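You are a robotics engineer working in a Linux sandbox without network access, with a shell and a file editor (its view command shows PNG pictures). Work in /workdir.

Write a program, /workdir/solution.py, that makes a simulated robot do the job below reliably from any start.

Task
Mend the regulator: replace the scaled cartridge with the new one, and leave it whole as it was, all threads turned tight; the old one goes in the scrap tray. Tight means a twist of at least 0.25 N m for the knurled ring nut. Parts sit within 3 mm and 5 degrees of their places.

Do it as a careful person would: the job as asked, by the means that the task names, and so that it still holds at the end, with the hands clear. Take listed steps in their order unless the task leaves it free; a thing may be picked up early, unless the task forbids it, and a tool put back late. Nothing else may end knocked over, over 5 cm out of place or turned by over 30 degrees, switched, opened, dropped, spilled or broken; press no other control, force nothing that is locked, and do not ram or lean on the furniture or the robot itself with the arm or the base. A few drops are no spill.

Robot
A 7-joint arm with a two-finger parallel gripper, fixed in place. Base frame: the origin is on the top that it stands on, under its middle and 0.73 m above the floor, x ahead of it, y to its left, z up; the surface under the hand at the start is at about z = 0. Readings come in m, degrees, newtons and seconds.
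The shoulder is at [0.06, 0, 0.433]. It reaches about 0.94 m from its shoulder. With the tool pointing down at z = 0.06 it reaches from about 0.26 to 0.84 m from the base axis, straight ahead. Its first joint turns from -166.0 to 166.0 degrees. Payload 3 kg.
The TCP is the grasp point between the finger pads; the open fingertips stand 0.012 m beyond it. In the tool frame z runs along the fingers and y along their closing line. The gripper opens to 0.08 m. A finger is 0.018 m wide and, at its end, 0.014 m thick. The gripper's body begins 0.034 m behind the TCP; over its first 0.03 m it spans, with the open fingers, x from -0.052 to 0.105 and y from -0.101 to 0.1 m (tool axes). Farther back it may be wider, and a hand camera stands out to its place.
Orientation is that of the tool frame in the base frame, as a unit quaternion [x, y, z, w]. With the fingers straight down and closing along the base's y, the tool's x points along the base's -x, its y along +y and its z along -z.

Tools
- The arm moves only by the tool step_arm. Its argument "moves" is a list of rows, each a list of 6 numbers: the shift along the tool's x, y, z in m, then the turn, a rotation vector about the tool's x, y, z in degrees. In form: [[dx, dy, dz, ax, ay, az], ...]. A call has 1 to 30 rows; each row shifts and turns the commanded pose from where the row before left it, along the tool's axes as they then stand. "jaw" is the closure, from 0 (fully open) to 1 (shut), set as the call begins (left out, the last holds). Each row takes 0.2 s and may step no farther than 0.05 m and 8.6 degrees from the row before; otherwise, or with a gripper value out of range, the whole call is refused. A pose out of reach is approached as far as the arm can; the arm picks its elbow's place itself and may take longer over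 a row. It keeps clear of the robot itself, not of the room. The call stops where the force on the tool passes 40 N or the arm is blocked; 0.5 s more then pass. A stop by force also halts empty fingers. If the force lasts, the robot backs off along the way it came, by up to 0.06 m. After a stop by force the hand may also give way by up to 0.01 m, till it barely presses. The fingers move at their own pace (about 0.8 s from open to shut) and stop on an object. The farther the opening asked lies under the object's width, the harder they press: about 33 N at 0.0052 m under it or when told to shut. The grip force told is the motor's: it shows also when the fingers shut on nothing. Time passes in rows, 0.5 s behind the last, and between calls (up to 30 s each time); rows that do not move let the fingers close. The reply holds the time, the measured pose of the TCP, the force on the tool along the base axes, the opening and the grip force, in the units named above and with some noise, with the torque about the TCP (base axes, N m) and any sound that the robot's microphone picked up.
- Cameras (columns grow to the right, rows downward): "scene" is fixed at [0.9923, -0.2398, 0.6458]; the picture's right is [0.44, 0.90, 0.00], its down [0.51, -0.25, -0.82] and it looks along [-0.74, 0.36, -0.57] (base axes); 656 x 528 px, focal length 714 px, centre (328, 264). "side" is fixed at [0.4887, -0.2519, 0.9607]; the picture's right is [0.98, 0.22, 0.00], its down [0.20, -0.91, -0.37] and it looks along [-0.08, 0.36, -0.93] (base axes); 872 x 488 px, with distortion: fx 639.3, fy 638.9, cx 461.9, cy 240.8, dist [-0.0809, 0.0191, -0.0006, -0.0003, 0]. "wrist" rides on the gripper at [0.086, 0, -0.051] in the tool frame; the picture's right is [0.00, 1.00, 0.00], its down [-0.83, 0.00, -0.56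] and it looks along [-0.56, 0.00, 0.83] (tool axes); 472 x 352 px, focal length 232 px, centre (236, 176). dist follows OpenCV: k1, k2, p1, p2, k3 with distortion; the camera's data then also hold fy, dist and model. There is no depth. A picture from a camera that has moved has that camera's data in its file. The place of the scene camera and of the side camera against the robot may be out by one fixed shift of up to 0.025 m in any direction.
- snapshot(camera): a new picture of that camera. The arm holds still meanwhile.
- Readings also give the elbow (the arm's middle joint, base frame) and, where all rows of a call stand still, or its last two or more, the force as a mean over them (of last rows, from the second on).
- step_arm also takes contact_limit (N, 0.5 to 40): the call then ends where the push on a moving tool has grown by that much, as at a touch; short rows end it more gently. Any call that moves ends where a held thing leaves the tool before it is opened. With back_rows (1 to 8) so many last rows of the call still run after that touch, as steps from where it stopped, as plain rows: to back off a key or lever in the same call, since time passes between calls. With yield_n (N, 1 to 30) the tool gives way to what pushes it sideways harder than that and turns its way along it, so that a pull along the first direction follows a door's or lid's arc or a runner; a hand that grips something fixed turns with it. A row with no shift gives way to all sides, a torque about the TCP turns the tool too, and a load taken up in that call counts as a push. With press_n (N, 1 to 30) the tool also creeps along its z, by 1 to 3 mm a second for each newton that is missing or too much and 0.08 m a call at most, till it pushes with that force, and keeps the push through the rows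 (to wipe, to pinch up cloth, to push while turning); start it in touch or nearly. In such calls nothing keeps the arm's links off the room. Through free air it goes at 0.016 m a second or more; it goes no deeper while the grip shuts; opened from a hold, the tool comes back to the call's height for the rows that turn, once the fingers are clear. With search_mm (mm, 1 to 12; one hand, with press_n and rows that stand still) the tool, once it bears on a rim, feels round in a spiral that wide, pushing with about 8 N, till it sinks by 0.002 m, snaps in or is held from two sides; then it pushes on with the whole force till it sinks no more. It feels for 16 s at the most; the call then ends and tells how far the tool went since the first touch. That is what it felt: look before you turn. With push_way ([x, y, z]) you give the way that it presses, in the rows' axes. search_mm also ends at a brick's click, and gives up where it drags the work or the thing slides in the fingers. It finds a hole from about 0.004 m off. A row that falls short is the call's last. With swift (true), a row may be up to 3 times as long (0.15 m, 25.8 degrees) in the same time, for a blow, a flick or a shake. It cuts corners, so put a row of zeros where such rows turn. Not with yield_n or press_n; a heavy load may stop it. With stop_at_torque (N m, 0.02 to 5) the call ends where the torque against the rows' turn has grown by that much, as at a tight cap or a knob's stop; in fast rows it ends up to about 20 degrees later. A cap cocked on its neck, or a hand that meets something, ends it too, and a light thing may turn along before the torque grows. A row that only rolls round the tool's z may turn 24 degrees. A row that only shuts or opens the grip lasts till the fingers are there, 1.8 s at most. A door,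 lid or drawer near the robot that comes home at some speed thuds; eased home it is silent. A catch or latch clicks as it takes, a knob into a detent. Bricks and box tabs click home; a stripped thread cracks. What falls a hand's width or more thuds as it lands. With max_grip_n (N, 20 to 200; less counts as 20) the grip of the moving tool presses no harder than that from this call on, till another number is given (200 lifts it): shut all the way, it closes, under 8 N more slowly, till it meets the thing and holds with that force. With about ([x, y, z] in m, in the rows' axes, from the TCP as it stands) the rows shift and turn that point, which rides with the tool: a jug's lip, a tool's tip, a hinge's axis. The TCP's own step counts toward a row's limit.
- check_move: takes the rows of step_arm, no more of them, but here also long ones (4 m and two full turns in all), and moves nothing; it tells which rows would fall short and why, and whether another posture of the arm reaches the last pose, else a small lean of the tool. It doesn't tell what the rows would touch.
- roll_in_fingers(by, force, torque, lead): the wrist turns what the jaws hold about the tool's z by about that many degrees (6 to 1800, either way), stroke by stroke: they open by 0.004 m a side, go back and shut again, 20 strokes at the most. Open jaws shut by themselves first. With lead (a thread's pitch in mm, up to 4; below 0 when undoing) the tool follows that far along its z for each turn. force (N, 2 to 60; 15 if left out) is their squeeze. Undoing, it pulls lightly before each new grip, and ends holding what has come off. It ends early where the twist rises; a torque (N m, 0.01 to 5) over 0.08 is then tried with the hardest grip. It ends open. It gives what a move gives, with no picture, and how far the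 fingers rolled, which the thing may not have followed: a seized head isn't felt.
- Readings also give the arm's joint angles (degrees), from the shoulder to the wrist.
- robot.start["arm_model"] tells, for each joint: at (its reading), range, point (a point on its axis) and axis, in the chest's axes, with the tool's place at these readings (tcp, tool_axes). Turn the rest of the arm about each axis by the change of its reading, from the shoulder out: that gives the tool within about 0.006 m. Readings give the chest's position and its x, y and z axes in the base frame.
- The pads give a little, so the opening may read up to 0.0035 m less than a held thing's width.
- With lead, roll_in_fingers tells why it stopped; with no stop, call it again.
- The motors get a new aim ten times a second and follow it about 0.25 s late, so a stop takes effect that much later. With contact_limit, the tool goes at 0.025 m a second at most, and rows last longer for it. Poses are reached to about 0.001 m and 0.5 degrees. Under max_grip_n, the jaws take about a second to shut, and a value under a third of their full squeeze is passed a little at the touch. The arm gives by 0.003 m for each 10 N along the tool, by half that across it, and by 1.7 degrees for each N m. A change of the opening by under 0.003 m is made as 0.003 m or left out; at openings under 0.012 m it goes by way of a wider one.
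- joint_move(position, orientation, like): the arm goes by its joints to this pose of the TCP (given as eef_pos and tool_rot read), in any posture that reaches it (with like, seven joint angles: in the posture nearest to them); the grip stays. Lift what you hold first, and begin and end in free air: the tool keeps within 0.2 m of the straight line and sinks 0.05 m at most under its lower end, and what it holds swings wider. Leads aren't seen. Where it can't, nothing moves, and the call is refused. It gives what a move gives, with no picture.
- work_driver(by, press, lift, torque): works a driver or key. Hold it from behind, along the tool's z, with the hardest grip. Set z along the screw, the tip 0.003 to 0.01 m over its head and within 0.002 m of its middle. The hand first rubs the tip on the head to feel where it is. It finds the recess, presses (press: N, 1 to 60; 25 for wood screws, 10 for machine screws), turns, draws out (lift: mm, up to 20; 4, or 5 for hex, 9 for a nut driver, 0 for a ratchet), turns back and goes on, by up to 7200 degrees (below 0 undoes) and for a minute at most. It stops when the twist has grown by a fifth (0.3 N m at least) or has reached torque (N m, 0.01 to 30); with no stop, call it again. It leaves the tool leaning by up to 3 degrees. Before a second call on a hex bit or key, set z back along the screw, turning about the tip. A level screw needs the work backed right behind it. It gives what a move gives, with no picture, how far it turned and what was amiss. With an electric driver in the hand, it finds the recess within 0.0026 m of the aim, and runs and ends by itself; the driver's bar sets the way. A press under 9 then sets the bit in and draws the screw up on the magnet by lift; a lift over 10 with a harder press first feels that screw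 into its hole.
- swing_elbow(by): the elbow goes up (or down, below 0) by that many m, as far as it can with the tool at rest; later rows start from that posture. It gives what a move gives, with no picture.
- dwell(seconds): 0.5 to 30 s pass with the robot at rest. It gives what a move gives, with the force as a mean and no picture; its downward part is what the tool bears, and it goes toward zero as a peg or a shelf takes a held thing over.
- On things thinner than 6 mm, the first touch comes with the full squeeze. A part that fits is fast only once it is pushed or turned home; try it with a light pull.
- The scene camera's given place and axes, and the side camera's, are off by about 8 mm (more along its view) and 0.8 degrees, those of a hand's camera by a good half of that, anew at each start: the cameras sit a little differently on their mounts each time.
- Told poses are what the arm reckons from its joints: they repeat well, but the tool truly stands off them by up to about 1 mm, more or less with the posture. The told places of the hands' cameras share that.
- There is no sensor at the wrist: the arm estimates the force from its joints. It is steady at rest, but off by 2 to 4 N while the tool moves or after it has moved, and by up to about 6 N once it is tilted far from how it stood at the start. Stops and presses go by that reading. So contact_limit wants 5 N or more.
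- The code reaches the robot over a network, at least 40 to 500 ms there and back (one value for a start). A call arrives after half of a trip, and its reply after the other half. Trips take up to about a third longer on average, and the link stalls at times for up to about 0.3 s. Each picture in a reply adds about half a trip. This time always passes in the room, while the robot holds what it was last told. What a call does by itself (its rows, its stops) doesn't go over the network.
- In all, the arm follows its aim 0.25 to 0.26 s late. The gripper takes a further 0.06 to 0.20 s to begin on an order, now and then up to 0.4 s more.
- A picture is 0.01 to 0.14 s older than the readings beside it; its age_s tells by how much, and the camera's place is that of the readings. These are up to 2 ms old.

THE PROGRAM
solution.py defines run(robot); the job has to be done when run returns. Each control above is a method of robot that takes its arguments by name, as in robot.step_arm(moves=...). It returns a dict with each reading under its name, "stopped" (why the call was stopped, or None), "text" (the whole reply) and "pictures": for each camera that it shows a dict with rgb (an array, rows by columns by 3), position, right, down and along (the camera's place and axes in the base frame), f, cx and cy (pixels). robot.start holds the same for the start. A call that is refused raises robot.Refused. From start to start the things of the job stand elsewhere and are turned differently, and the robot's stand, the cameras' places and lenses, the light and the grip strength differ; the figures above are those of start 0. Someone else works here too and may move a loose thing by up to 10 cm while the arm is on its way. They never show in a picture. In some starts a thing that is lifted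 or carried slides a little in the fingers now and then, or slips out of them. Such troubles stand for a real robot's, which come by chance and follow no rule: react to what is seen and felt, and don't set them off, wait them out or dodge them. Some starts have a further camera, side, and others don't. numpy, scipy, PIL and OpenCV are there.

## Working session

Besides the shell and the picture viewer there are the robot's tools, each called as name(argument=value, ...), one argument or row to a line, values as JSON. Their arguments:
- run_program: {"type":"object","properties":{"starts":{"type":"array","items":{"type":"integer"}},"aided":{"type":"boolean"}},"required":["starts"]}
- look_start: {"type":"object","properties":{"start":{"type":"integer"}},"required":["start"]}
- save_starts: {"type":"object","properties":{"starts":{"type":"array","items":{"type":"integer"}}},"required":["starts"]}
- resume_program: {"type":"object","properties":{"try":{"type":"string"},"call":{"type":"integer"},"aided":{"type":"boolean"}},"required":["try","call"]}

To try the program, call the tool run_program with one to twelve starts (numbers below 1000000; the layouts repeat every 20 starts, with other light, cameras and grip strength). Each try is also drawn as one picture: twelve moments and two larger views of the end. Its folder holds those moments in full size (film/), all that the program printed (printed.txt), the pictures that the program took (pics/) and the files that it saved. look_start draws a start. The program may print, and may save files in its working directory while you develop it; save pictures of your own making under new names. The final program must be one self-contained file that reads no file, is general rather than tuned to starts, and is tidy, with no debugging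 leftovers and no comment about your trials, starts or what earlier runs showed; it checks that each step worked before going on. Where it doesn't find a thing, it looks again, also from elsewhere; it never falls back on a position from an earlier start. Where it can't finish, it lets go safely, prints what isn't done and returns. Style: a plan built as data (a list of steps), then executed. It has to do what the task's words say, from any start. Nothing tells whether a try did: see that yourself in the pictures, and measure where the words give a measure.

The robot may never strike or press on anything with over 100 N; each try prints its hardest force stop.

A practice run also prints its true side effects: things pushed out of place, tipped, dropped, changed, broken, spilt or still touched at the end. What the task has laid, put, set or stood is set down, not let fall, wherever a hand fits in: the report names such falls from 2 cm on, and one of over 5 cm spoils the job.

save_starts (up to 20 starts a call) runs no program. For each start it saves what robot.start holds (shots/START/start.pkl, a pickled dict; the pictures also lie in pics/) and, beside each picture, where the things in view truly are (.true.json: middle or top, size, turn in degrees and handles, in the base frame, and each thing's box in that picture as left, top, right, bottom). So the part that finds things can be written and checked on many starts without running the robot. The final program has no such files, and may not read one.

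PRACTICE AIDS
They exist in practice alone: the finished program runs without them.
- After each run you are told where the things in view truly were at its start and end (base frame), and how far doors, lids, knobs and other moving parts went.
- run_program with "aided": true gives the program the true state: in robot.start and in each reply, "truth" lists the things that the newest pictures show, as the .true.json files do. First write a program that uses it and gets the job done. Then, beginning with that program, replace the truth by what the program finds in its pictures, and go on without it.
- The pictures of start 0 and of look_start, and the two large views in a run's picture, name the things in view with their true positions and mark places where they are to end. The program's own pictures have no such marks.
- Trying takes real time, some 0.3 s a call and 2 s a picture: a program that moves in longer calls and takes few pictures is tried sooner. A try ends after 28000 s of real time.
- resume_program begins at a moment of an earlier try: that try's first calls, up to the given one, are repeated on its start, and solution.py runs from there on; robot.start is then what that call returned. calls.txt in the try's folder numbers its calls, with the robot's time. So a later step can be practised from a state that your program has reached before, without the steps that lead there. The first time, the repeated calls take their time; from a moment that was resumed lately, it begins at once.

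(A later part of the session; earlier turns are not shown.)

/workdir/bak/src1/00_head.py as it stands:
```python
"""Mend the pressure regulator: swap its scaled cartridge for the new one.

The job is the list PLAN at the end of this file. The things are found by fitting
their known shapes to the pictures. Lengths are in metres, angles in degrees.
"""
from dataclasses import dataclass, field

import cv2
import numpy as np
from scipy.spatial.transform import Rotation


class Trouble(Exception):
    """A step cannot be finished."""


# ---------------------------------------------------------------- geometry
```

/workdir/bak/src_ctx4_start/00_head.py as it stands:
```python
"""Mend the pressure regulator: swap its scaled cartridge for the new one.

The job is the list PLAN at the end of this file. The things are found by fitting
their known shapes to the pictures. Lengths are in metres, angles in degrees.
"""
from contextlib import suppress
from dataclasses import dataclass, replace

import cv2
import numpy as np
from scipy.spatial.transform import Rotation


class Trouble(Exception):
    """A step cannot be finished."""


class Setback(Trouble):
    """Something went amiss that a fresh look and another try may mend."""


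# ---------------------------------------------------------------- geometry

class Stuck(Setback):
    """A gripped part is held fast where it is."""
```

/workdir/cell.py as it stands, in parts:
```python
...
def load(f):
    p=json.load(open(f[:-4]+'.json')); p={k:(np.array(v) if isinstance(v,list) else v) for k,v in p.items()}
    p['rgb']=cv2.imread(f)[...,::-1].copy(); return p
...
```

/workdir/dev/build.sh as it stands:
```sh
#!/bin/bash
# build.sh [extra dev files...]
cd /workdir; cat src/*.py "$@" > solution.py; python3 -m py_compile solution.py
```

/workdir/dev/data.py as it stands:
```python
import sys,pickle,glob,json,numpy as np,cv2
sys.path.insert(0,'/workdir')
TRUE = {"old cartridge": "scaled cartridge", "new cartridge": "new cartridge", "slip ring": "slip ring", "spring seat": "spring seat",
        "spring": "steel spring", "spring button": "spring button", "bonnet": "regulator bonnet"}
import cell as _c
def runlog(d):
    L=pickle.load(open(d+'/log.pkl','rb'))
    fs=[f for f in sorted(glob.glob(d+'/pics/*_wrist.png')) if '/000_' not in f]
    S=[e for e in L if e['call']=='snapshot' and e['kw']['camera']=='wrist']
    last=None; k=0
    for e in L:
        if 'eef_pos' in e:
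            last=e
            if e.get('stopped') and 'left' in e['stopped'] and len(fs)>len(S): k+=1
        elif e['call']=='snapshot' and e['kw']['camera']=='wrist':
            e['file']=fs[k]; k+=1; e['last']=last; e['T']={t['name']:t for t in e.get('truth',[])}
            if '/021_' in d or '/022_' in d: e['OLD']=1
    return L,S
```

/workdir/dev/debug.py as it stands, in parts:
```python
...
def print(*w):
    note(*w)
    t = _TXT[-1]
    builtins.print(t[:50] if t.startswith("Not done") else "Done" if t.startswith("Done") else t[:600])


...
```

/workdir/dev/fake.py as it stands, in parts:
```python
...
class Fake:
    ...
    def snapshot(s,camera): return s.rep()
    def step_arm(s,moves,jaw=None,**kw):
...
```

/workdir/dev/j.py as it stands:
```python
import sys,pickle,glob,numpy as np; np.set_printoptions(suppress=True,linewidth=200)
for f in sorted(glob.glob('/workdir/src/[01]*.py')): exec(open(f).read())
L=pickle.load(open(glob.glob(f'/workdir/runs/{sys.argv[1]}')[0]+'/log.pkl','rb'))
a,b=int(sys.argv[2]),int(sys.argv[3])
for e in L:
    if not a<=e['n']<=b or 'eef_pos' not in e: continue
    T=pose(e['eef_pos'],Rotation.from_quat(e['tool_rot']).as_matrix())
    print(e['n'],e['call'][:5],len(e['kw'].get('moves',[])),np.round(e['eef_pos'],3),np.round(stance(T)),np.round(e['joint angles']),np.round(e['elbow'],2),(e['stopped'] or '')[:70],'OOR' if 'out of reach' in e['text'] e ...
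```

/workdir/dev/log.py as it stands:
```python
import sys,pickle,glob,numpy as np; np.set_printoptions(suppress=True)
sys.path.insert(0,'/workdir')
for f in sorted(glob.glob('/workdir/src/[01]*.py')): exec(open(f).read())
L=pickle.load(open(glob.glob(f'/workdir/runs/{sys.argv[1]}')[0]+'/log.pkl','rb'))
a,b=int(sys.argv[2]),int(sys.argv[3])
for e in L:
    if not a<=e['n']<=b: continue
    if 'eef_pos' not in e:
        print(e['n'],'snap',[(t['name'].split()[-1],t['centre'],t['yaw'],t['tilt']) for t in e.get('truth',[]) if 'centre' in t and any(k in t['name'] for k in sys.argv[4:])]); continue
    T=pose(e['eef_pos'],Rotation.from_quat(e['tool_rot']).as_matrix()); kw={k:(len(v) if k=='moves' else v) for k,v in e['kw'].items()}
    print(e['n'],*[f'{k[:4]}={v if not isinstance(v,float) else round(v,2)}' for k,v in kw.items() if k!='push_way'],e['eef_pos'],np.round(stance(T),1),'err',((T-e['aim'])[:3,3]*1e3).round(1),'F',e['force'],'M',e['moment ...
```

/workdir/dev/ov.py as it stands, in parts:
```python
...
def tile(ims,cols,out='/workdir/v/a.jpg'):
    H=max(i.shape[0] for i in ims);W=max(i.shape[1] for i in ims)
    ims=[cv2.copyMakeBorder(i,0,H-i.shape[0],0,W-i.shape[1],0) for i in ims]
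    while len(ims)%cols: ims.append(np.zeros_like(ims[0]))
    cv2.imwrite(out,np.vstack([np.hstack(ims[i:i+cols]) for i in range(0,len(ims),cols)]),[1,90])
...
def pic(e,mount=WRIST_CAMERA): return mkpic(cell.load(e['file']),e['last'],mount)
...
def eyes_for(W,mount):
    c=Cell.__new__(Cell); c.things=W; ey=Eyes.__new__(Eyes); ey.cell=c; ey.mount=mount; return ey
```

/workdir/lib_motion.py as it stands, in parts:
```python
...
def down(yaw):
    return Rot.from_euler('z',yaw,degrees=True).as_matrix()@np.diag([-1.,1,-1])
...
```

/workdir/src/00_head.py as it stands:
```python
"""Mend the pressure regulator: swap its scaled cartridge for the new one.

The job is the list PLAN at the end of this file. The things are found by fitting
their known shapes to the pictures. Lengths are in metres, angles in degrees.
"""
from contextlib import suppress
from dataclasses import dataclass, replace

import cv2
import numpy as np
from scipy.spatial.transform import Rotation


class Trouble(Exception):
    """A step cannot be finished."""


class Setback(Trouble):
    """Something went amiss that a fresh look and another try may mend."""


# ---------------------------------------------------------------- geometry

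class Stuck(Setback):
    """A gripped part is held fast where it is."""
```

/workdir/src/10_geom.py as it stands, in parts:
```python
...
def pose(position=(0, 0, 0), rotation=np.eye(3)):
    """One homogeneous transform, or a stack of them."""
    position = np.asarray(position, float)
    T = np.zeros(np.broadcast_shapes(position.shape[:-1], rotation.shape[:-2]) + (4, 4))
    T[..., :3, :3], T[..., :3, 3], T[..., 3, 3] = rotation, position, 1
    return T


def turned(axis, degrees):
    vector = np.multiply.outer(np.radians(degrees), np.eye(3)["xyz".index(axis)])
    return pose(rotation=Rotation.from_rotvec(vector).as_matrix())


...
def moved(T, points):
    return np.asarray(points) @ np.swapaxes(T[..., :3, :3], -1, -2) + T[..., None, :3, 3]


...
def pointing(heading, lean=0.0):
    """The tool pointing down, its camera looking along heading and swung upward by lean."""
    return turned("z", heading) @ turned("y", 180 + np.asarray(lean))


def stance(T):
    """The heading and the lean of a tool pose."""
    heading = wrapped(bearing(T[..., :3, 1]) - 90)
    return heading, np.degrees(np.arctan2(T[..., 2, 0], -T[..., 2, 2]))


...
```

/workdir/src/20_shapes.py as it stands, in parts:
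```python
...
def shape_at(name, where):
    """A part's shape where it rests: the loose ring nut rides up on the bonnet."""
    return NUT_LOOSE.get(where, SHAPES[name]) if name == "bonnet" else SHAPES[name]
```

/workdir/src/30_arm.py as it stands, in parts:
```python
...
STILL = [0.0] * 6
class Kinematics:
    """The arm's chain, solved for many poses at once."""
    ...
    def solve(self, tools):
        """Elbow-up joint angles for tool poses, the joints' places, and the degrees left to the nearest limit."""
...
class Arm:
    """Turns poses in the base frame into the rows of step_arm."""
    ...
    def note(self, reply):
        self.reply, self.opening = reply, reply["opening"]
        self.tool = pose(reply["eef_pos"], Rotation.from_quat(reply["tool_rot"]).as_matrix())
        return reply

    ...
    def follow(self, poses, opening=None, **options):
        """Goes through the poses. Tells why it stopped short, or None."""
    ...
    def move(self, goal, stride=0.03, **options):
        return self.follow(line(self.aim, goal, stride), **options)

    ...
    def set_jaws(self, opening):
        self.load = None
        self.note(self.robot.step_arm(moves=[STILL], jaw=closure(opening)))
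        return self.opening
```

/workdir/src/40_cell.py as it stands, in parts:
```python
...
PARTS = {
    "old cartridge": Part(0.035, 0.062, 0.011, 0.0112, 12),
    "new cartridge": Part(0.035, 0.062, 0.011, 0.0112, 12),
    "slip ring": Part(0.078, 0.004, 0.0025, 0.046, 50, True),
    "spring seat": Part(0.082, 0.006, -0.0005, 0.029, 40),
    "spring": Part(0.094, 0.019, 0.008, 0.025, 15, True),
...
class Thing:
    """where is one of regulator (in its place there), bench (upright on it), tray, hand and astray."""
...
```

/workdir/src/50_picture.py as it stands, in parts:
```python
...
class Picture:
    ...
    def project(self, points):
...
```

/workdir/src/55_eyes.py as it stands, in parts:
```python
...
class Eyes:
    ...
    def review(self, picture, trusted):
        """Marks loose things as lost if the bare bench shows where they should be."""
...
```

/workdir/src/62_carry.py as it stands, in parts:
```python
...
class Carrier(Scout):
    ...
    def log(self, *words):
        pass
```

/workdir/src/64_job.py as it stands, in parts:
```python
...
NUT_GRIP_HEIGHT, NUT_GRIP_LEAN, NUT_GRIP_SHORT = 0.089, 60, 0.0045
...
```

```bash
cd /workdir && ls runs/017_start0; grep -n "joint_move" -B2 -A2 runs/017_start0/calls.txt | cut -c1-260 | head -40; grep -n "joint_move" runs/017_start0/solution.py; tail -30 runs/017_start0/printed.txt | cut -c1-200
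```

```text
calls.txt
film
film.png
pics
printed.txt
solution.py
8-8 13.2 s step_arm
9-9 14.4 s step_arm
10:10 16.2 s joint_move
11-11 17.9 s step_arm
12-12 18.9 s step_arm
71:    r=robot.joint_move(position=[0.5,0.055,0.25],orientation=[0,1,0,0],like=[7,0,0,140,0,35,7]); a.last=r; a.sync(); brief(r); print(r['joint angles'])
[0.34, -0.07, 0.16] [87, 38, -76, 166, 84, 36, -55] 20.8
[0.34, -0.07, 0.12] [75, 42, -62, 162, 95, 37, -62] 21.6
[0.34, -0.07, 0.08] [68, 49, -52, 157, 105, 38, -68] 22.4
[0.34, -0.07, 0.12] [75, 42, -62, 162, 95, 36, -62] 23.3
[0.34, -0.07, 0.16] [86, 35, -76, 166, 82, 34, -54] 24.3
[0.34, -0.07, 0.2] [102, 38, -94, 169, 71, 40, -46] 25.2
[0.34, -0.07, 0.16] [85, 33, -76, 166, 81, 32, -54] 26.0
[0.48, -0.17, 0.16] [52, 47, -65, 139, 71, 45, -55] 27.6
[0.48, -0.17, 0.015] [37, 63, -45, 127, 91, 39, -65] 28.9
[0.48, -0.17, 0.14] [49, 48, -61, 138, 74, 43, -57] 30.3
[0.34, -0.07, 0.14] [76, 32, -66, 164, 87, 29, -59] 31.9
[0.34, -0.07, 0.09] [65, 43, -52, 158, 102, 33, -68] 32.9
[0.34, -0.07, 0.14] [74, 31, -65, 164, 86, 28, -58] 33.8
[0.48, -0.17, 0.14] [49, 48, -61, 138, 73, 43, -56] 35.4
[0.34, -0.07, 0.25] [113, 48, -109, 170, 63, 52, -41] 37.2
[0.34, -0.07, 0.2] [102, 38, -94, 169, 72, 40, -46] 39.7
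[0.34, -0.07, 0.16] [86, 34, -76, 166, 82, 33, -54] 41.9
[0.34, -0.07, 0.12] [73, 40, -61, 162, 95, 34, -63] 44.1
[0.34, -0.07, 0.08] [66, 47, -51, 157, 105, 36, -69] 46.2
[0.34, -0.07, 0.12] [73, 39, -61, 162, 95, 34, -63] 48.6
[0.34, -0.07, 0.16] [85, 32, -76, 166, 81, 31, -54] 51.0
[0.34, -0.07, 0.2] [102, 36, -95, 169, 70, 38, -46] 53.3
[0.34, -0.07, 0.16] [85, 33, -75, 166, 81, 32, -54] 54.1
[0.48, -0.17, 0.16] [52, 47, -65, 139, 71, 45, -55] 55.7
[0.48, -0.17, 0.015] [36, 63, -45, 127, 91, 39, -65] 57.0
[0.48, -0.17, 0.14] [49, 48, -61, 138, 74, 43, -56] 58.4
[0.34, -0.07, 0.14] [75, 32, -65, 164, 87, 29, -59] 60.0
[0.34, -0.07, 0.09] [64, 42, -51, 158, 102, 32, -68] 60.9
[0.34, -0.07, 0.14] [74, 32, -65, 164, 86, 28, -59] 61.9
[0.48, -0.17, 0.14] [48, 48, -61, 138, 73, 43, -56] 63.5
```

```bash
cd /workdir && cat > dev/t_elbow.py <<'E'


def run(robot):
    arm, K = Arm(robot), Kinematics(robot.start)
    for p, h, l in (((.5, .1, .3), -120, 0), ((.45, -.1, .25), 100, 0), ((.42, .1, .26), -100, 0), ((.45, -.15, .32), 100, 20), ((.36, .1, .25), -60, 15), ((.55, -.1, .2), 140, 0), ((.55, -.1, .2), 130, 0), ((.55, -.1, .25), 130, 0), ((.55, -.12, .25), 130, 0), ((.6, .1, .3), 20, 60), ((.35, -.2, .1), -30, 0), ((.7, -.15, .1), 90, 0), ((.5,0,.4), -100, 0)):
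        T = pose(p) @ pointing(h, l)
        q = K.solve(T[None])[0][0]
        t, q0 = arm.reply["time_s"], np.array(arm.reply["joint angles"])
        try:
            r = arm.note(robot.joint_move(position=list(p), orientation=Rotation.from_matrix(T[:3, :3]).as_quat().tolist(), like=q.tolist()))
        except robot.Refused as e:
            print("refused", e); continue
        print(round(r["time_s"] - t, 1), "dq", np.round(q - q0).astype(int), "miss", np.round(r["joint angles"] - q, 1), ((arm.tool - T)[:3, 3] * 1e3).round(1), np.round(np.array(stance(arm.tool)) - (h, l), 1), r["stopped"])
    print(r["text"])
E
dev/build.sh dev/t_elbow.py
```

```text
(no output)
```

run_program(
  starts=[0],
)

```text
start 0: the program ran to its end; ended at 50 s after 13 calls; force stops 0; side effects: none; picture: runs/026_start0/film.png
truly, at the start (base frame, m): new cartridge middle [0.608, 0.185, 0.039], turned -19.0 degrees; regulator bonnet middle [0.5, 0.055, 0.124], turned 0.0 degrees; knurled ring nut middle [0.5, 0.055, 0.08], turned 0.0 degrees; scrap top [0.237, 0.132, 0.004], turned 16.0 degrees; regulator leaflet middle [0.255, 0.358, 0.133], turned 2.0 degrees
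truly, at the end (base frame, m): new cartridge middle [0.608, 0.185, 0.039], turned -19.0 degrees; regulator bonnet middle [0.5, 0.055, 0.124], turned 0.0 degrees; knurled ring nut middle [0.5, 0.055, 0.08], turned 0.0 degrees; scrap top [0.237, 0.132, 0.004], turned 16.0 degrees
3.9 dq [-24   9  -2   9   0 -18  94] miss [-87.8 -57.4  83.8  -5.8  66.8  33.8 -45.7] [ 0.  -0.3 -0.4] [0.3 0.2] None
5.5 dq [  61   57  -84   16  -67  -44 -201] miss [-3.9 -0.1  4.   0.2  1.  -0.3 -0.6] [0.  0.  0.1] [-0.2  0. ] None
6.2 dq [ 34  -6  -4   5  -1   2 231] miss [-2.3  0.   2.5  0.2  1.1 -0.4 -0.8] [ 0.3 -0.5 -0.6] [0.  0.2] None
5.6 dq [ -31   -4   -2   -5  -34    4 -206] miss [ 1.8 -0.1 -1.9  0.1 -0.6  0.   0.1] [-0.3  0.  -0.2] [ 0.2 -0.1] None
4.1 dq [ 31  -1   2  12  59   2 144] miss [-2.1 -0.1  2.2  0.   1.1  0.3 -0.9] [-0.4 -0.4  0.3] [-0.  0.] None
5.6 dq [ -24   33   -2  -30  -26   -9 -204] miss [-1.7 -0.   1.5  0.  -1.   0.1  0.9] [-0.3  0.   0. ] [-0.2  0. ] None
1.0 dq [ 2  0 -2  0  1  0  9] miss [-0.1 -0.   0.1  0.  -0.1  0.1  0. ] [-0.3 -0.1  0. ] [0.1 0. ] None
1.0 dq [ 0 -7  0  0  0  7  0] miss [-0.4 -0.1  0.4 -0.  -0.2  0.1 -0.1] [-0.1  0.1 -0.1] [0.2 0. ] None
0.8 dq [-2  1  0 -1  0  0 -2] miss [ 0.4 -0.  -0.4 -0.   0.2  0.2 -0.3] [ 0.  -0.1  0.3] [ 0.2 -0.1] None
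3.9 dq [ 27  42   0 -73  -7  91 137] miss [ 0.6 -0.2 -1.   0.2  0.6 -0.2 -0.5] [0.  0.2 0.6] [ 0.1 -0.2] None
3.8 dq [ -48  -29    1   96    7 -127    3] miss [ 0.1  0.   0.4  0.1  2.4 -0.4 -1.8] [ 0.  -0.4  0.4] [-0.1 -0.3] None
3.1 dq [ 21  26   0 -61  -2  36 -97] miss [-0.9  0.1  1.   0.  -1.7 -0.1  1.3] [ 0.   0.4 -0.7] [-0.1  0.2] None
5.5 dq [ 14 -64  -1  43   2  22 202] miss [-0.9 -0.   0.8  0.   0.4  0.1 -0.3] [-0.3  0.5 -0.4] [0.  0.1] None
time_s: 50.0
eef_pos: [0.4997, 0.0005, 0.3996]
tool_rot: [0.766, 0.643, 0.0, -0.001]
force: [1.9, -0.2, -0.4]
moment: [0.11, 0.13, -0.1]
opening: 0.08
grasp_force: 0.1
joint angles: [-0.9, -16.4, 0.8, 141.4, 0.4, 55.1, 99.7]
elbow: [0.0499, 0.0012, 0.7589]
chest position: [-0.0, -0.0, 0.4331]
chest axes: [[1.0, 0.0, 0.0], [0.0, 1.0, 0.0], [0.0, 0.0, 1.0]]
```

```bash
cd /workdir
python3 - <<'E'
import pickle,numpy as np
for s in (1,6,8,9):
    L=pickle.load(open(f'runs/024_start{s}/log.pkl','rb'))
    T=[e for e in L if e['step'] and e['step'][0]=='tighten' and 'stop_at_torque' in e['kw']]
    print(s,[(e['moment'][2],'S' if e['stopped'] else '') for e in T], [l for l in T[-1]['text'].split('\n') if 'torque' in l or 'sound' in l], T[-1]['grasp_force'])
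E
grep -h "tight " runs/024_*/log.txt | cut -c1-40; grep -h "down" runs/024_start[1689]/log.txt | awk '{printf "%s ", $3}'
```

```text
1 [(0.05, ''), (0.04, ''), (-0.02, ''), (-0.15, ''), (-0.13, ''), (-0.11, ''), (0.24, 'S'), (0.16, ''), (-0.13, ''), (-0.15, ''), (-0.19, ''), (0.09, ''), (-0.24, ''), (-0.12, ''), (-0.08, ''), (-0.13, ''), (-0.21, ''), (-0.44, 'S'), (-0.58, 'S')] ['stopped in row 3: the torque grew by the amount asked; the commanded pose is now the measured one'] 33.7
6 [(-0.19, ''), (-0.11, ''), (-0.3, ''), (-0.1, ''), (-0.13, ''), (-0.12, ''), (-0.31, ''), (-0.21, ''), (-0.2, ''), (-0.14, ''), (-0.33, ''), (-0.24, ''), (-0.07, ''), (-0.16, ''), (-0.22, ''), (-0.23, ''), (-0.07, ''), (0.11, ''), (-0.13, 'S'), (0.01, 'S')] ['stopped in row 3: the torque grew by the amount asked; the commanded pose is now the measured one'] 25.6
8 [(-0.06, ''), (0.0, ''), (0.0, ''), (-0.14, ''), (-0.04, ''), (-0.03, ''), (0.03, ''), (0.0, ''), (-0.06, ''), (-0.01, ''), (-0.06, ''), (0.1, ''), (-0.08, ''), (-0.01, ''), (0.0, ''), (-0.13, ''), (-0.08, ''), (0.04, ''), (-0.49, 'S')] ['stopped in row 5: the torque grew by the amount asked; the commanded pose is now the measured one'] 37.9
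9 [(0.12, ''), (0.22, ''), (0.24, 'S'), (-0.17, 'S'), (0.08, 'S'), (0.19, 'S'), (-0.13, 'S'), (-0.17, 'S'), (0.16, 'S'), (-0.1, 'S'), (-0.02, 'S'), (0.15, 'S'), (0.11, 'S'), (-0.29, 'S'), (-0.81, 'S'), (-0.58, 'S')] ['stopped in row 2: the torque grew by the amount asked; the commanded pose is now the measured one'] 33.3
   287 tight -17 5 stopped in row 3: the
Done: the new cartridge is fitted, the r
   350 tight -27 3 stopped in row 3: the
Done: the new cartridge is fitted, the r
   340 tight -13 14 stopped in row 5: th
Done: the new cartridge is fitted, the r
   299 tight -33 0 stopped in row 2: the
Done: the new cartridge is fitted, the r
0.2 0.3 0.1 0.2 -0.0 -0.2 -0.1 -0.1 -0.1 -0.2 2.4 0.2 -0.1 -0.4 -0.2 0.1 -0.0 0.2 0.3 -0.1 0.0 -1.8 -0.6 0.2 0.0 0.1 -0.0 -0.3 -0.1 -0.2 -0.1 -0.2 -0.5 -0.3 0.1 3.6 0.0 -0.1 -0.1 -0.0 -0.0 0.4 -0.0 -0.2 0.9 28.0 0.0 3.8 0.1 
```

```bash
cd /workdir && cat >> dev/ov.py <<'E'
def world2(e):
    """things as the program believed them at a logged snapshot"""
    W={}
    for n,(T,where,known) in e['things'].items():
        W[n]=Thing(n,T.copy(),where,shape_at(n,where) if n in PARTS else None,known)
    return W
def eyes_at(e):
    W=world2(e); ey=eyes_for(W,e['mount']); p=pic(e,e['mount'])
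    p.hand+=[replace(t,pose=p.tool@t.pose) for t in W.values() if t.where=='hand']
    return ey,W,p
E
cat > v/rev.py <<'E'
exec(open('/workdir/dev/ov.py').read())
R={}
for d in sorted(glob.glob('/workdir/runs/02[34]*')):
    L,S=runlog(d)
    for e in S:
        if e['step'][0]!='move': continue
        ey,W,p=eyes_at(e)
        ey.review(p,[])
        for n,t in W.items():
            if hasattr(t,'bare'): R.setdefault(n,[]).append((round(float(t.bare),2),d[-6:],e['n']))
for n in R: print(n,len(R[n]),sorted(R[n])[::-1][:6])
E
OMP_NUM_THREADS=1 python3 v/rev.py
```

```text
tray 218 [(0.36, 'start6', 154), (0.2, 'start1', 222), (0.14, 'start1', 175), (0.12, 'start1', 208), (0.12, 'start1', 126), (0.11, 'start9', 72)]
leaflet 149 [(0.18, 'start0', 142), (0.17, 'start6', 255), (0.12, 'start6', 206), (0.12, 'start1', 227), (0.11, 'start6', 190), (0.11, 'start6', 185)]
bonnet 262 [(0.83, 'start3', 96), (0.68, 'start3', 98), (0.54, 'start3', 93), (0.49, 'start6', 185), (0.42, 'start1', 184), (0.41, 'start6', 253)]
spring button 164 [(0.49, 'start8', 264), (0.17, 'start6', 185), (0.11, 'start8', 211), (0.1, 'start8', 235), (0.1, 'start6', 222), (0.09, 'start3', 133)]
spring 133 [(0.5, 'start6', 240), (0.16, 'start8', 190), (0.16, 'start3', 154), (0.16, 'start3', 149), (0.14, 'start8', 235), (0.14, 'start8', 211)]
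new cartridge 105 [(0.89, 'start6', 149), (0.22, 'start6', 114), (0.21, 'start9', 100), (0.2, 'start9', 124), (0.2, 'start9', 68), (0.2, 'start8', 145)]
spring seat 75 [(0.43, 'start0', 140), (0.36, 'start0', 135), (0.27, 'start6', 124), (0.26, 'start6', 140), (0.25, 'start6', 135), (0.25, 'start6', 121)]
slip ring 51 [(0.15, 'start8', 162), (0.13, 'start8', 148), (0.12, 'start8', 159), (0.11, 'start8', 171), (0.11, 'start8', 150), (0.1, 'start8', 164)]
old cartridge 54 [(0.82, 'start0', 163), (0.51, 'start6', 178), (0.11, 'start6', 183), (0.1, 'start6', 147), (0.08, 'start8', 157), (0.04, 'start3', 149)]
```

```bash
cd /workdir && python3 - <<'E'
import pickle,numpy as np
exec(open('src/00_head.py').read()+open('src/10_geom.py').read())
for s,a in ((9,0),(6,-4),(1,-4),(8,-3)):
    L=[e for e in pickle.load(open(f'runs/024_start{s}/log.pkl','rb')) if e['step'] and e['step'][0]=='tighten' and 'eef_pos' in e]
    print('start',s)
    for i,e in [(i,e) for i,e in enumerate(L) if 'stop_at_torque' in e['kw']][a:]:
        h=lambda e:stance(pose(e['eef_pos'],Rotation.from_quat(e['tool_rot']).as_matrix()))[0]
        print(e['n'],'from %.0f to %.0f'%(h(L[i-1]),h(e)),'M0',L[i-1]['moment'],'M',e['moment'],'F',e['force'],'Mopen',L[i+1]['moment'],'Fopen',L[i+1]['force'],(e['stopped'] or '')[11:18],e['opening'])
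E
python3 dev/log.py 024_start9 183 190 | cut -c1-200
```

```text
start 9
241 from 85 to -31 M0 [0.38, -0.15, -0.37] M [0.01, -0.02, 0.12] F [-3.5, -2.9, 1.7] Mopen [-0.01, 0.1, 0.22] Fopen [-2.0, -3.2, 1.5]  0.055
242 from -31 to -35 M0 [0.01, -0.02, 0.12] M [-0.01, 0.1, 0.22] F [-2.0, -3.2, 1.5] Mopen [-0.09, 0.16, 0.16] Fopen [-0.9, 1.6, 1.6]  0.055
246 from 85 to -11 M0 [0.22, -0.03, -0.34] M [-0.14, -0.07, 0.24] F [-1.2, 0.6, 3.6] Mopen [-0.14, -0.07, 0.22] Fopen [-0.4, 1.1, 3.2] row 26: 0.055
250 from 85 to 16 M0 [0.36, -0.23, -0.45] M [0.01, -0.21, -0.17] F [0.4, -2.0, 3.0] Mopen [0.01, -0.22, -0.16] Fopen [0.2, -1.1, 2.9] row 19: 0.0552
254 from 85 to -6 M0 [0.14, -0.23, -0.38] M [-0.14, -0.32, 0.08] F [-0.2, -0.8, 3.7] Mopen [-0.17, -0.37, 0.05] Fopen [-0.7, 1.1, 3.6] row 24: 0.0545
258 from 85 to -5 M0 [0.25, -0.21, -0.37] M [-0.1, -0.11, 0.19] F [0.1, -0.9, 3.3] Mopen [-0.12, -0.1, 0.17] Fopen [-0.3, 0.6, 2.7] row 24: 0.0542
262 from 85 to 20 M0 [0.32, -0.15, -0.39] M [0.14, -0.22, -0.13] F [1.4, 0.0, 3.4] Mopen [0.13, -0.21, -0.12] Fopen [1.5, 0.0, 3.2] row 18: 0.0542
266 from 85 to 16 M0 [0.38, -0.12, -0.47] M [-0.04, -0.24, -0.17] F [1.1, -0.6, 3.2] Mopen [-0.01, -0.21, -0.15] Fopen [1.3, -0.7, 3.1] row 19: 0.0535
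270 from 85 to 16 M0 [0.32, -0.17, -0.38] M [-0.03, -0.3, 0.16] F [-0.1, -0.8, 3.5] Mopen [-0.02, -0.28, 0.13] Fopen [-0.5, 0.3, 3.5] row 19: 0.055
274 from 85 to 19 M0 [0.54, -0.18, -0.69] M [-0.01, -0.08, -0.1] F [0.6, -0.3, 3.2] Mopen [0.03, -0.19, -0.1] Fopen [0.8, -0.5, 3.3] row 18: 0.055
278 from 85 to -1 M0 [0.35, -0.24, -0.35] M [-0.07, -0.2, -0.02] F [0.3, -2.2, 3.5] Mopen [-0.04, -0.14, 0.0] Fopen [-0.2, -0.3, 3.2] row 23: 0.0542
282 from 85 to -5 M0 [0.35, -0.13, -0.41] M [-0.12, -0.15, 0.15] F [-0.4, -1.3, 2.8] Mopen [-0.04, -0.13, 0.13] Fopen [-0.7, 0.3, 2.9] row 24: 0.0547
286 from 85 to -11 M0 [0.4, -0.18, -0.47] M [-0.08, -0.12, 0.11] F [0.9, -0.4, 3.3] Mopen [-0.1, -0.16, 0.14] Fopen [0.7, 0.7, 2.9] row 25: 0.0547
290 from 85 to 7 M0 [0.26, -0.07, -0.39] M [0.21, -0.46, -0.29] F [-1.4, -0.7, 3.6] Mopen [0.04, -0.21, -0.19] Fopen [-0.2, -0.9, 3.5] row 21: 0.0535
294 from 85 to 57 M0 [0.24, -0.14, -0.12] M [0.41, -0.05, -0.81] F [2.8, -2.6, 4.9] Mopen [0.39, -0.28, -0.45] Fopen [1.9, -2.6, 4.3] row 10: 0.0535
298 from 85 to 85 M0 [0.38, -0.22, -0.33] M [0.23, -0.06, -0.58] F [2.1, -1.2, 3.5] Mopen [0.22, -0.09, -0.54] Fopen [2.7, -1.0, 3.5] row 2:  0.0535
start 6
340 from 130 to 14 M0 [-0.24, 0.08, -0.15] M [-0.1, 0.08, -0.07] F [0.6, -5.8, 4.6] Mopen [0.0, 0.05, 0.11] Fopen [0.7, -5.6, 5.5]  0.0535
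341 from 14 to 10 M0 [-0.1, 0.08, -0.07] M [0.0, 0.05, 0.11] F [0.7, -5.6, 5.5] Mopen [-0.07, 0.05, 0.11] Fopen [-1.7, -0.4, 1.5]  0.0535
345 from 130 to 106 M0 [-0.06, -0.14, -0.13] M [0.15, 0.18, -0.13] F [-1.2, 0.0, -1.3] Mopen [0.08, 0.09, 0.13] Fopen [-1.2, -0.6, -2.3] row 7:  0.0535
349 from 131 to 127 M0 [0.0, -0.05, -0.08] M [-0.11, 0.25, 0.01] F [-0.9, -1.1, -2.6] Mopen [-0.02, 0.2, 0.06] Fopen [-0.6, -1.2, -2.5] row 3:  0.0543
start 1
277 from 125 to 9 M0 [0.33, 0.34, 0.12] M [0.08, 0.02, -0.13] F [3.2, -1.8, 1.6] Mopen [0.29, -0.18, -0.21] Fopen [2.3, -4.0, 3.9]  0.0552
278 from 9 to 5 M0 [0.08, 0.02, -0.13] M [0.29, -0.18, -0.21] F [2.3, -4.0, 3.9] Mopen [0.3, -0.25, -0.25] Fopen [-1.0, -3.7, 0.7]  0.0552
282 from 125 to 33 M0 [0.54, 0.38, 0.1] M [0.2, -0.12, -0.44] F [-0.8, -4.4, -2.2] Mopen [0.02, -0.04, -0.01] Fopen [-1.5, -2.8, -2.1] row 25: 0.0552
286 from 126 to 120 M0 [0.45, 0.24, 0.18] M [0.15, 0.35, -0.58] F [2.7, 0.2, 0.2] Mopen [0.28, 0.32, 0.03] Fopen [1.2, -1.5, 1.6] row 3:  0.0552
start 8
334 from 25 to -91 M0 [0.1, -0.3, -0.04] M [0.12, -0.22, -0.08] F [0.5, 5.4, -0.8] Mopen [-0.06, -0.01, 0.04] Fopen [-0.3, 4.4, -0.6]  0.0534
335 from -91 to -95 M0 [0.12, -0.22, -0.08] M [-0.06, -0.01, 0.04] F [-0.3, 4.4, -0.6] Mopen [0.18, 0.14, -0.07] Fopen [1.6, 0.4, -1.5]  0.0534
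339 from 25 to 11 M0 [0.23, -0.41, -0.01] M [0.01, -0.24, -0.49] F [-1.2, -0.8, 0.7] Mopen [-0.05, -0.16, -0.06] Fopen [0.0, 0.5, 1.5] row 5:  0.0534
183 move=14 [0.5009, 0.2062, 0.1536] [135.  -0.] err [-0.   0.4  0. ] F [-0.8, 0.4, 0.3] M 0.04 0.0283 
184 snap []
185 move=1 [0.501, 0.2062, 0.1536] [135.  -0.] err [0.1 0.  0. ] F [-0.8, 0.5, 0.4] M 0.03 0.0283 
186 move=15 cont=8 [0.5011, 0.2066, 0.1283] [134.6  -0. ] err [ 0.2  0.3 33. ] F [-0.5, 0.6, 1.6] M -0.11 0.0283 stopped in row 9: the force on the tool changed by
187 snap []
188 move=2 pres=9 sear=2 [0.5008, 0.2058, 0.1001] [134.6   0. ] err [ -0.1  -0.4 -28.2] F [-1.6, -0.6, 1.9] M -0.03 0.0283 stopped in row 2: it sank and bears again, or is h
189 move=1 [0.5007, 0.2057, 0.1001] [134.5   0. ] err [-0.2 -0.5 -0.3] F [-1.8, -0.6, 1.6] M -0.03 0.0283 
190 move=1 jaw=0.41 [0.5007, 0.2057, 0.1] [135.1   0. ] err [-0.2 -0.5 -0.4] F [-0.7, 0.3, 1.8] M -0.04 0.0473 
```

```bash
cd /workdir
tail -8 runs/024_start8/calls.txt; python3 dev/j.py 024_start8 333 343; cat > dev/t_over.py <<'E'


def run(robot):
    arm = Arm(robot)
    G = pose((0.357, -0.2088, 0.0))
    centre = arm.tool[:3, 3] - (turned("z", stance(arm.tool)[0]) @ pose((NUT_GRIP_SHORT, 0, 0)))[:3, 3]
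    grip = lambda h: pose(centre) @ turned("z", h) @ pose((NUT_GRIP_SHORT, 0, 0)) @ pointing(0, 60)
    def yaw():
        r = robot.snapshot(camera="scene")
        return [t["yaw"] for t in r["truth"] if "nut" in t["name"]]
    h = 25.0
    arm.move(grip(h)); print("yaw", yaw())
    for by, force in ((8, 25), (8, 25), (12, 25), (12, 25), (20, 25), (20, 30), (20, 200), (30, 200), (45, 200)):
        arm.note(robot.step_arm(moves=[STILL], jaw=1.0, max_grip_n=force)); m0 = arm.reply["moment"][2]; op = arm.opening
        stop = arm.follow([grip(x) for x in np.linspace(h, h - by, by // 2 + 1)[1:]])
        m1, got, g, txt = arm.reply["moment"][2], stance(arm.tool)[0], arm.reply["grasp_force"], arm.reply["text"]
        arm.set_jaws(0.072); m2 = arm.reply["moment"][2]
        print(by, force, "grip", g, op, "M", m0, m1, m2, "twist %.2f" % (m2 - m1), "lag %.1f" % (got - h + by), "yaw", yaw(), stop, [l for l in txt.split("\n") if "crack" in l or "heard" in l or "sound" in l])
        arm.follow([grip(x) for x in np.linspace(h - by, h, by // 4 + 2)[1:]])
E
dev/build.sh dev/t_over.py
```

```text
336 722.4 s step_arm
337 726.4 s step_arm
338 728.0 s step_arm
339 729.6 s step_arm
340 730.5 s step_arm
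341 731.7 s step_arm
342 734.0 s step_arm
343 734.0 s snapshot
333 step_ 1 [ 0.361 -0.207  0.09 ] [25. 60.] [-32.  42.  13. 125. -46.  76.  -5.] [ 0.3  -0.13  0.62]  
334 step_ 30 [ 0.357 -0.213  0.089] [-91.  60.] [-64.  42.  11. 125.  29.  68.  15.] [ 0.19 -0.24  0.62]  
335 step_ 1 [ 0.357 -0.213  0.089] [-95.  60.] [-65.  41.  11. 127.  32.  66.  15.] [ 0.19 -0.23  0.62]  
336 step_ 1 [ 0.357 -0.213  0.088] [-95.  60.] [-65.  41.  12. 127.  32.  66.  15.] [ 0.19 -0.24  0.62]  
337 step_ 17 [ 0.362 -0.207  0.089] [25. 60.] [-31.  42.  13. 125. -46.  76.  -5.] [ 0.3  -0.12  0.62]  
338 step_ 1 [ 0.362 -0.206  0.089] [25. 60.] [-31.  42.  13. 125. -46.  76.  -5.] [ 0.3  -0.12  0.62]  
339 step_ 30 [ 0.362 -0.208  0.089] [11. 60.] [-34.  44.  12. 120. -36.  79.  -4.] [ 0.3  -0.14  0.61] stopped in row 5: the torque grew by the amount asked; the commanded p 
340 step_ 1 [ 0.362 -0.207  0.089] [12. 60.] [-34.  43.  12. 120. -37.  79.  -4.] [ 0.3  -0.14  0.61]  
341 step_ 3 [ 0.404 -0.198  0.114] [12. 60.] [-31.  43.  14. 114. -34.  84.  -6.] [ 0.31 -0.13  0.61]  
342 step_ 8 [ 0.329 -0.212  0.297] [ 1. 15.] [-46. -16.  12. 156.  -7.  52. -31.] [0.06 0.02 0.76]  
```

resume_program(
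  try="024_start8",
  call=337,
  aided=true,
)

```text
start 8: the program ran to its end; ended at 791 s after 47 calls; force stops 0; side effects: none; picture: runs/027_start8/film.png
truly, at the start (base frame, m): new cartridge middle [0.504, -0.335, 0.039], turned -171.0 degrees; regulator bonnet middle [0.357, -0.209, 0.124], turned -45.0 degrees; knurled ring nut middle [0.357, -0.209, 0.08], turned -45.0 degrees; scrap top [0.257, 0.01, 0.004], turned -37.0 degrees; scrap tray middle [0.257, 0.01, 0.015], turned -37.0 degrees
truly, at the end (base frame, m): new cartridge middle [0.357, -0.208, 0.073], turned 144.0 degrees; regulator bonnet middle [0.357, -0.209, 0.124], turned -45.0 degrees; knurled ring nut middle [0.357, -0.209, 0.08], turned 53.0 degrees; scaled cartridge middle [0.27, 0.0, 0.043], turned -45.0 degrees; scrap top [0.257, 0.01, 0.004], turned -37.0 degrees; scrap tray middle [0.257, 0.01, 0.015], turned -37.0 degrees; regulator leaflet middle [0.471, 0.183, 0.133], turned -42.0 degrees
yaw [70.0]
8 25 grip 22.5 0.0537 M 0.0 0.06 -0.17 twist -0.23 lag 0.5 yaw [63.0] None []
8 25 grip 21.6 0.0549 M -0.01 0.04 -0.09 twist -0.13 lag 0.5 yaw [63.0] None []
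12 25 grip 21.6 0.0549 M -0.05 0.5 -0.05 twist -0.55 lag 1.0 yaw [59.0] None []
12 25 grip 20.1 0.0552 M -0.05 0.25 -0.09 twist -0.34 lag 0.8 yaw [59.0] None []
20 25 grip 24.0 0.0552 M -0.1 0.47 -0.06 twist -0.53 lag 1.1 yaw [57.0] None []
20 30 grip 31.7 0.0552 M -0.1 0.88 -0.03 twist -0.91 lag 1.6 yaw [54.0] None []
20 200 grip 33.2 0.0552 M 0.03 0.8 -0.09 twist -0.89 lag 1.4 yaw [54.0] None []
30 200 grip 37.3 0.0552 M -0.06 0.64 -0.2 twist -0.84 lag 1.6 yaw [53.0] None []
45 200 grip 33.0 0.0552 M -0.05 -0.25 -0.21 twist 0.04 lag -0.2 yaw [53.0] None []
```

```bash
cd /workdir
cat > v/rev2.py <<'E'
exec(open('/workdir/dev/ov.py').read())
ims=[]
for d,n,name in (('023_start3',96,'bonnet'),('024_start0',163,'old cartridge'),('024_start6',149,'new cartridge'),('024_start6',178,'old cartridge')):
    L,S=runlog('/workdir/runs/'+d); e=[e for e in S if e['n']==n][0]; ey,W,p=eyes_at(e)
    im=np.clip(p.rgb[...,::-1]*1.3,0,255).astype(np.uint8).copy()
    for q in p.project(moved(W[name].pose,W[name].points)): cv2.circle(im,(int(q[0]),int(q[1])),1,(0,255,0),-1)
    ims.append(im)
tile(ims,2)
E
OMP_NUM_THREADS=1 python3 v/rev2.py && echo ok
```

```text
ok
```

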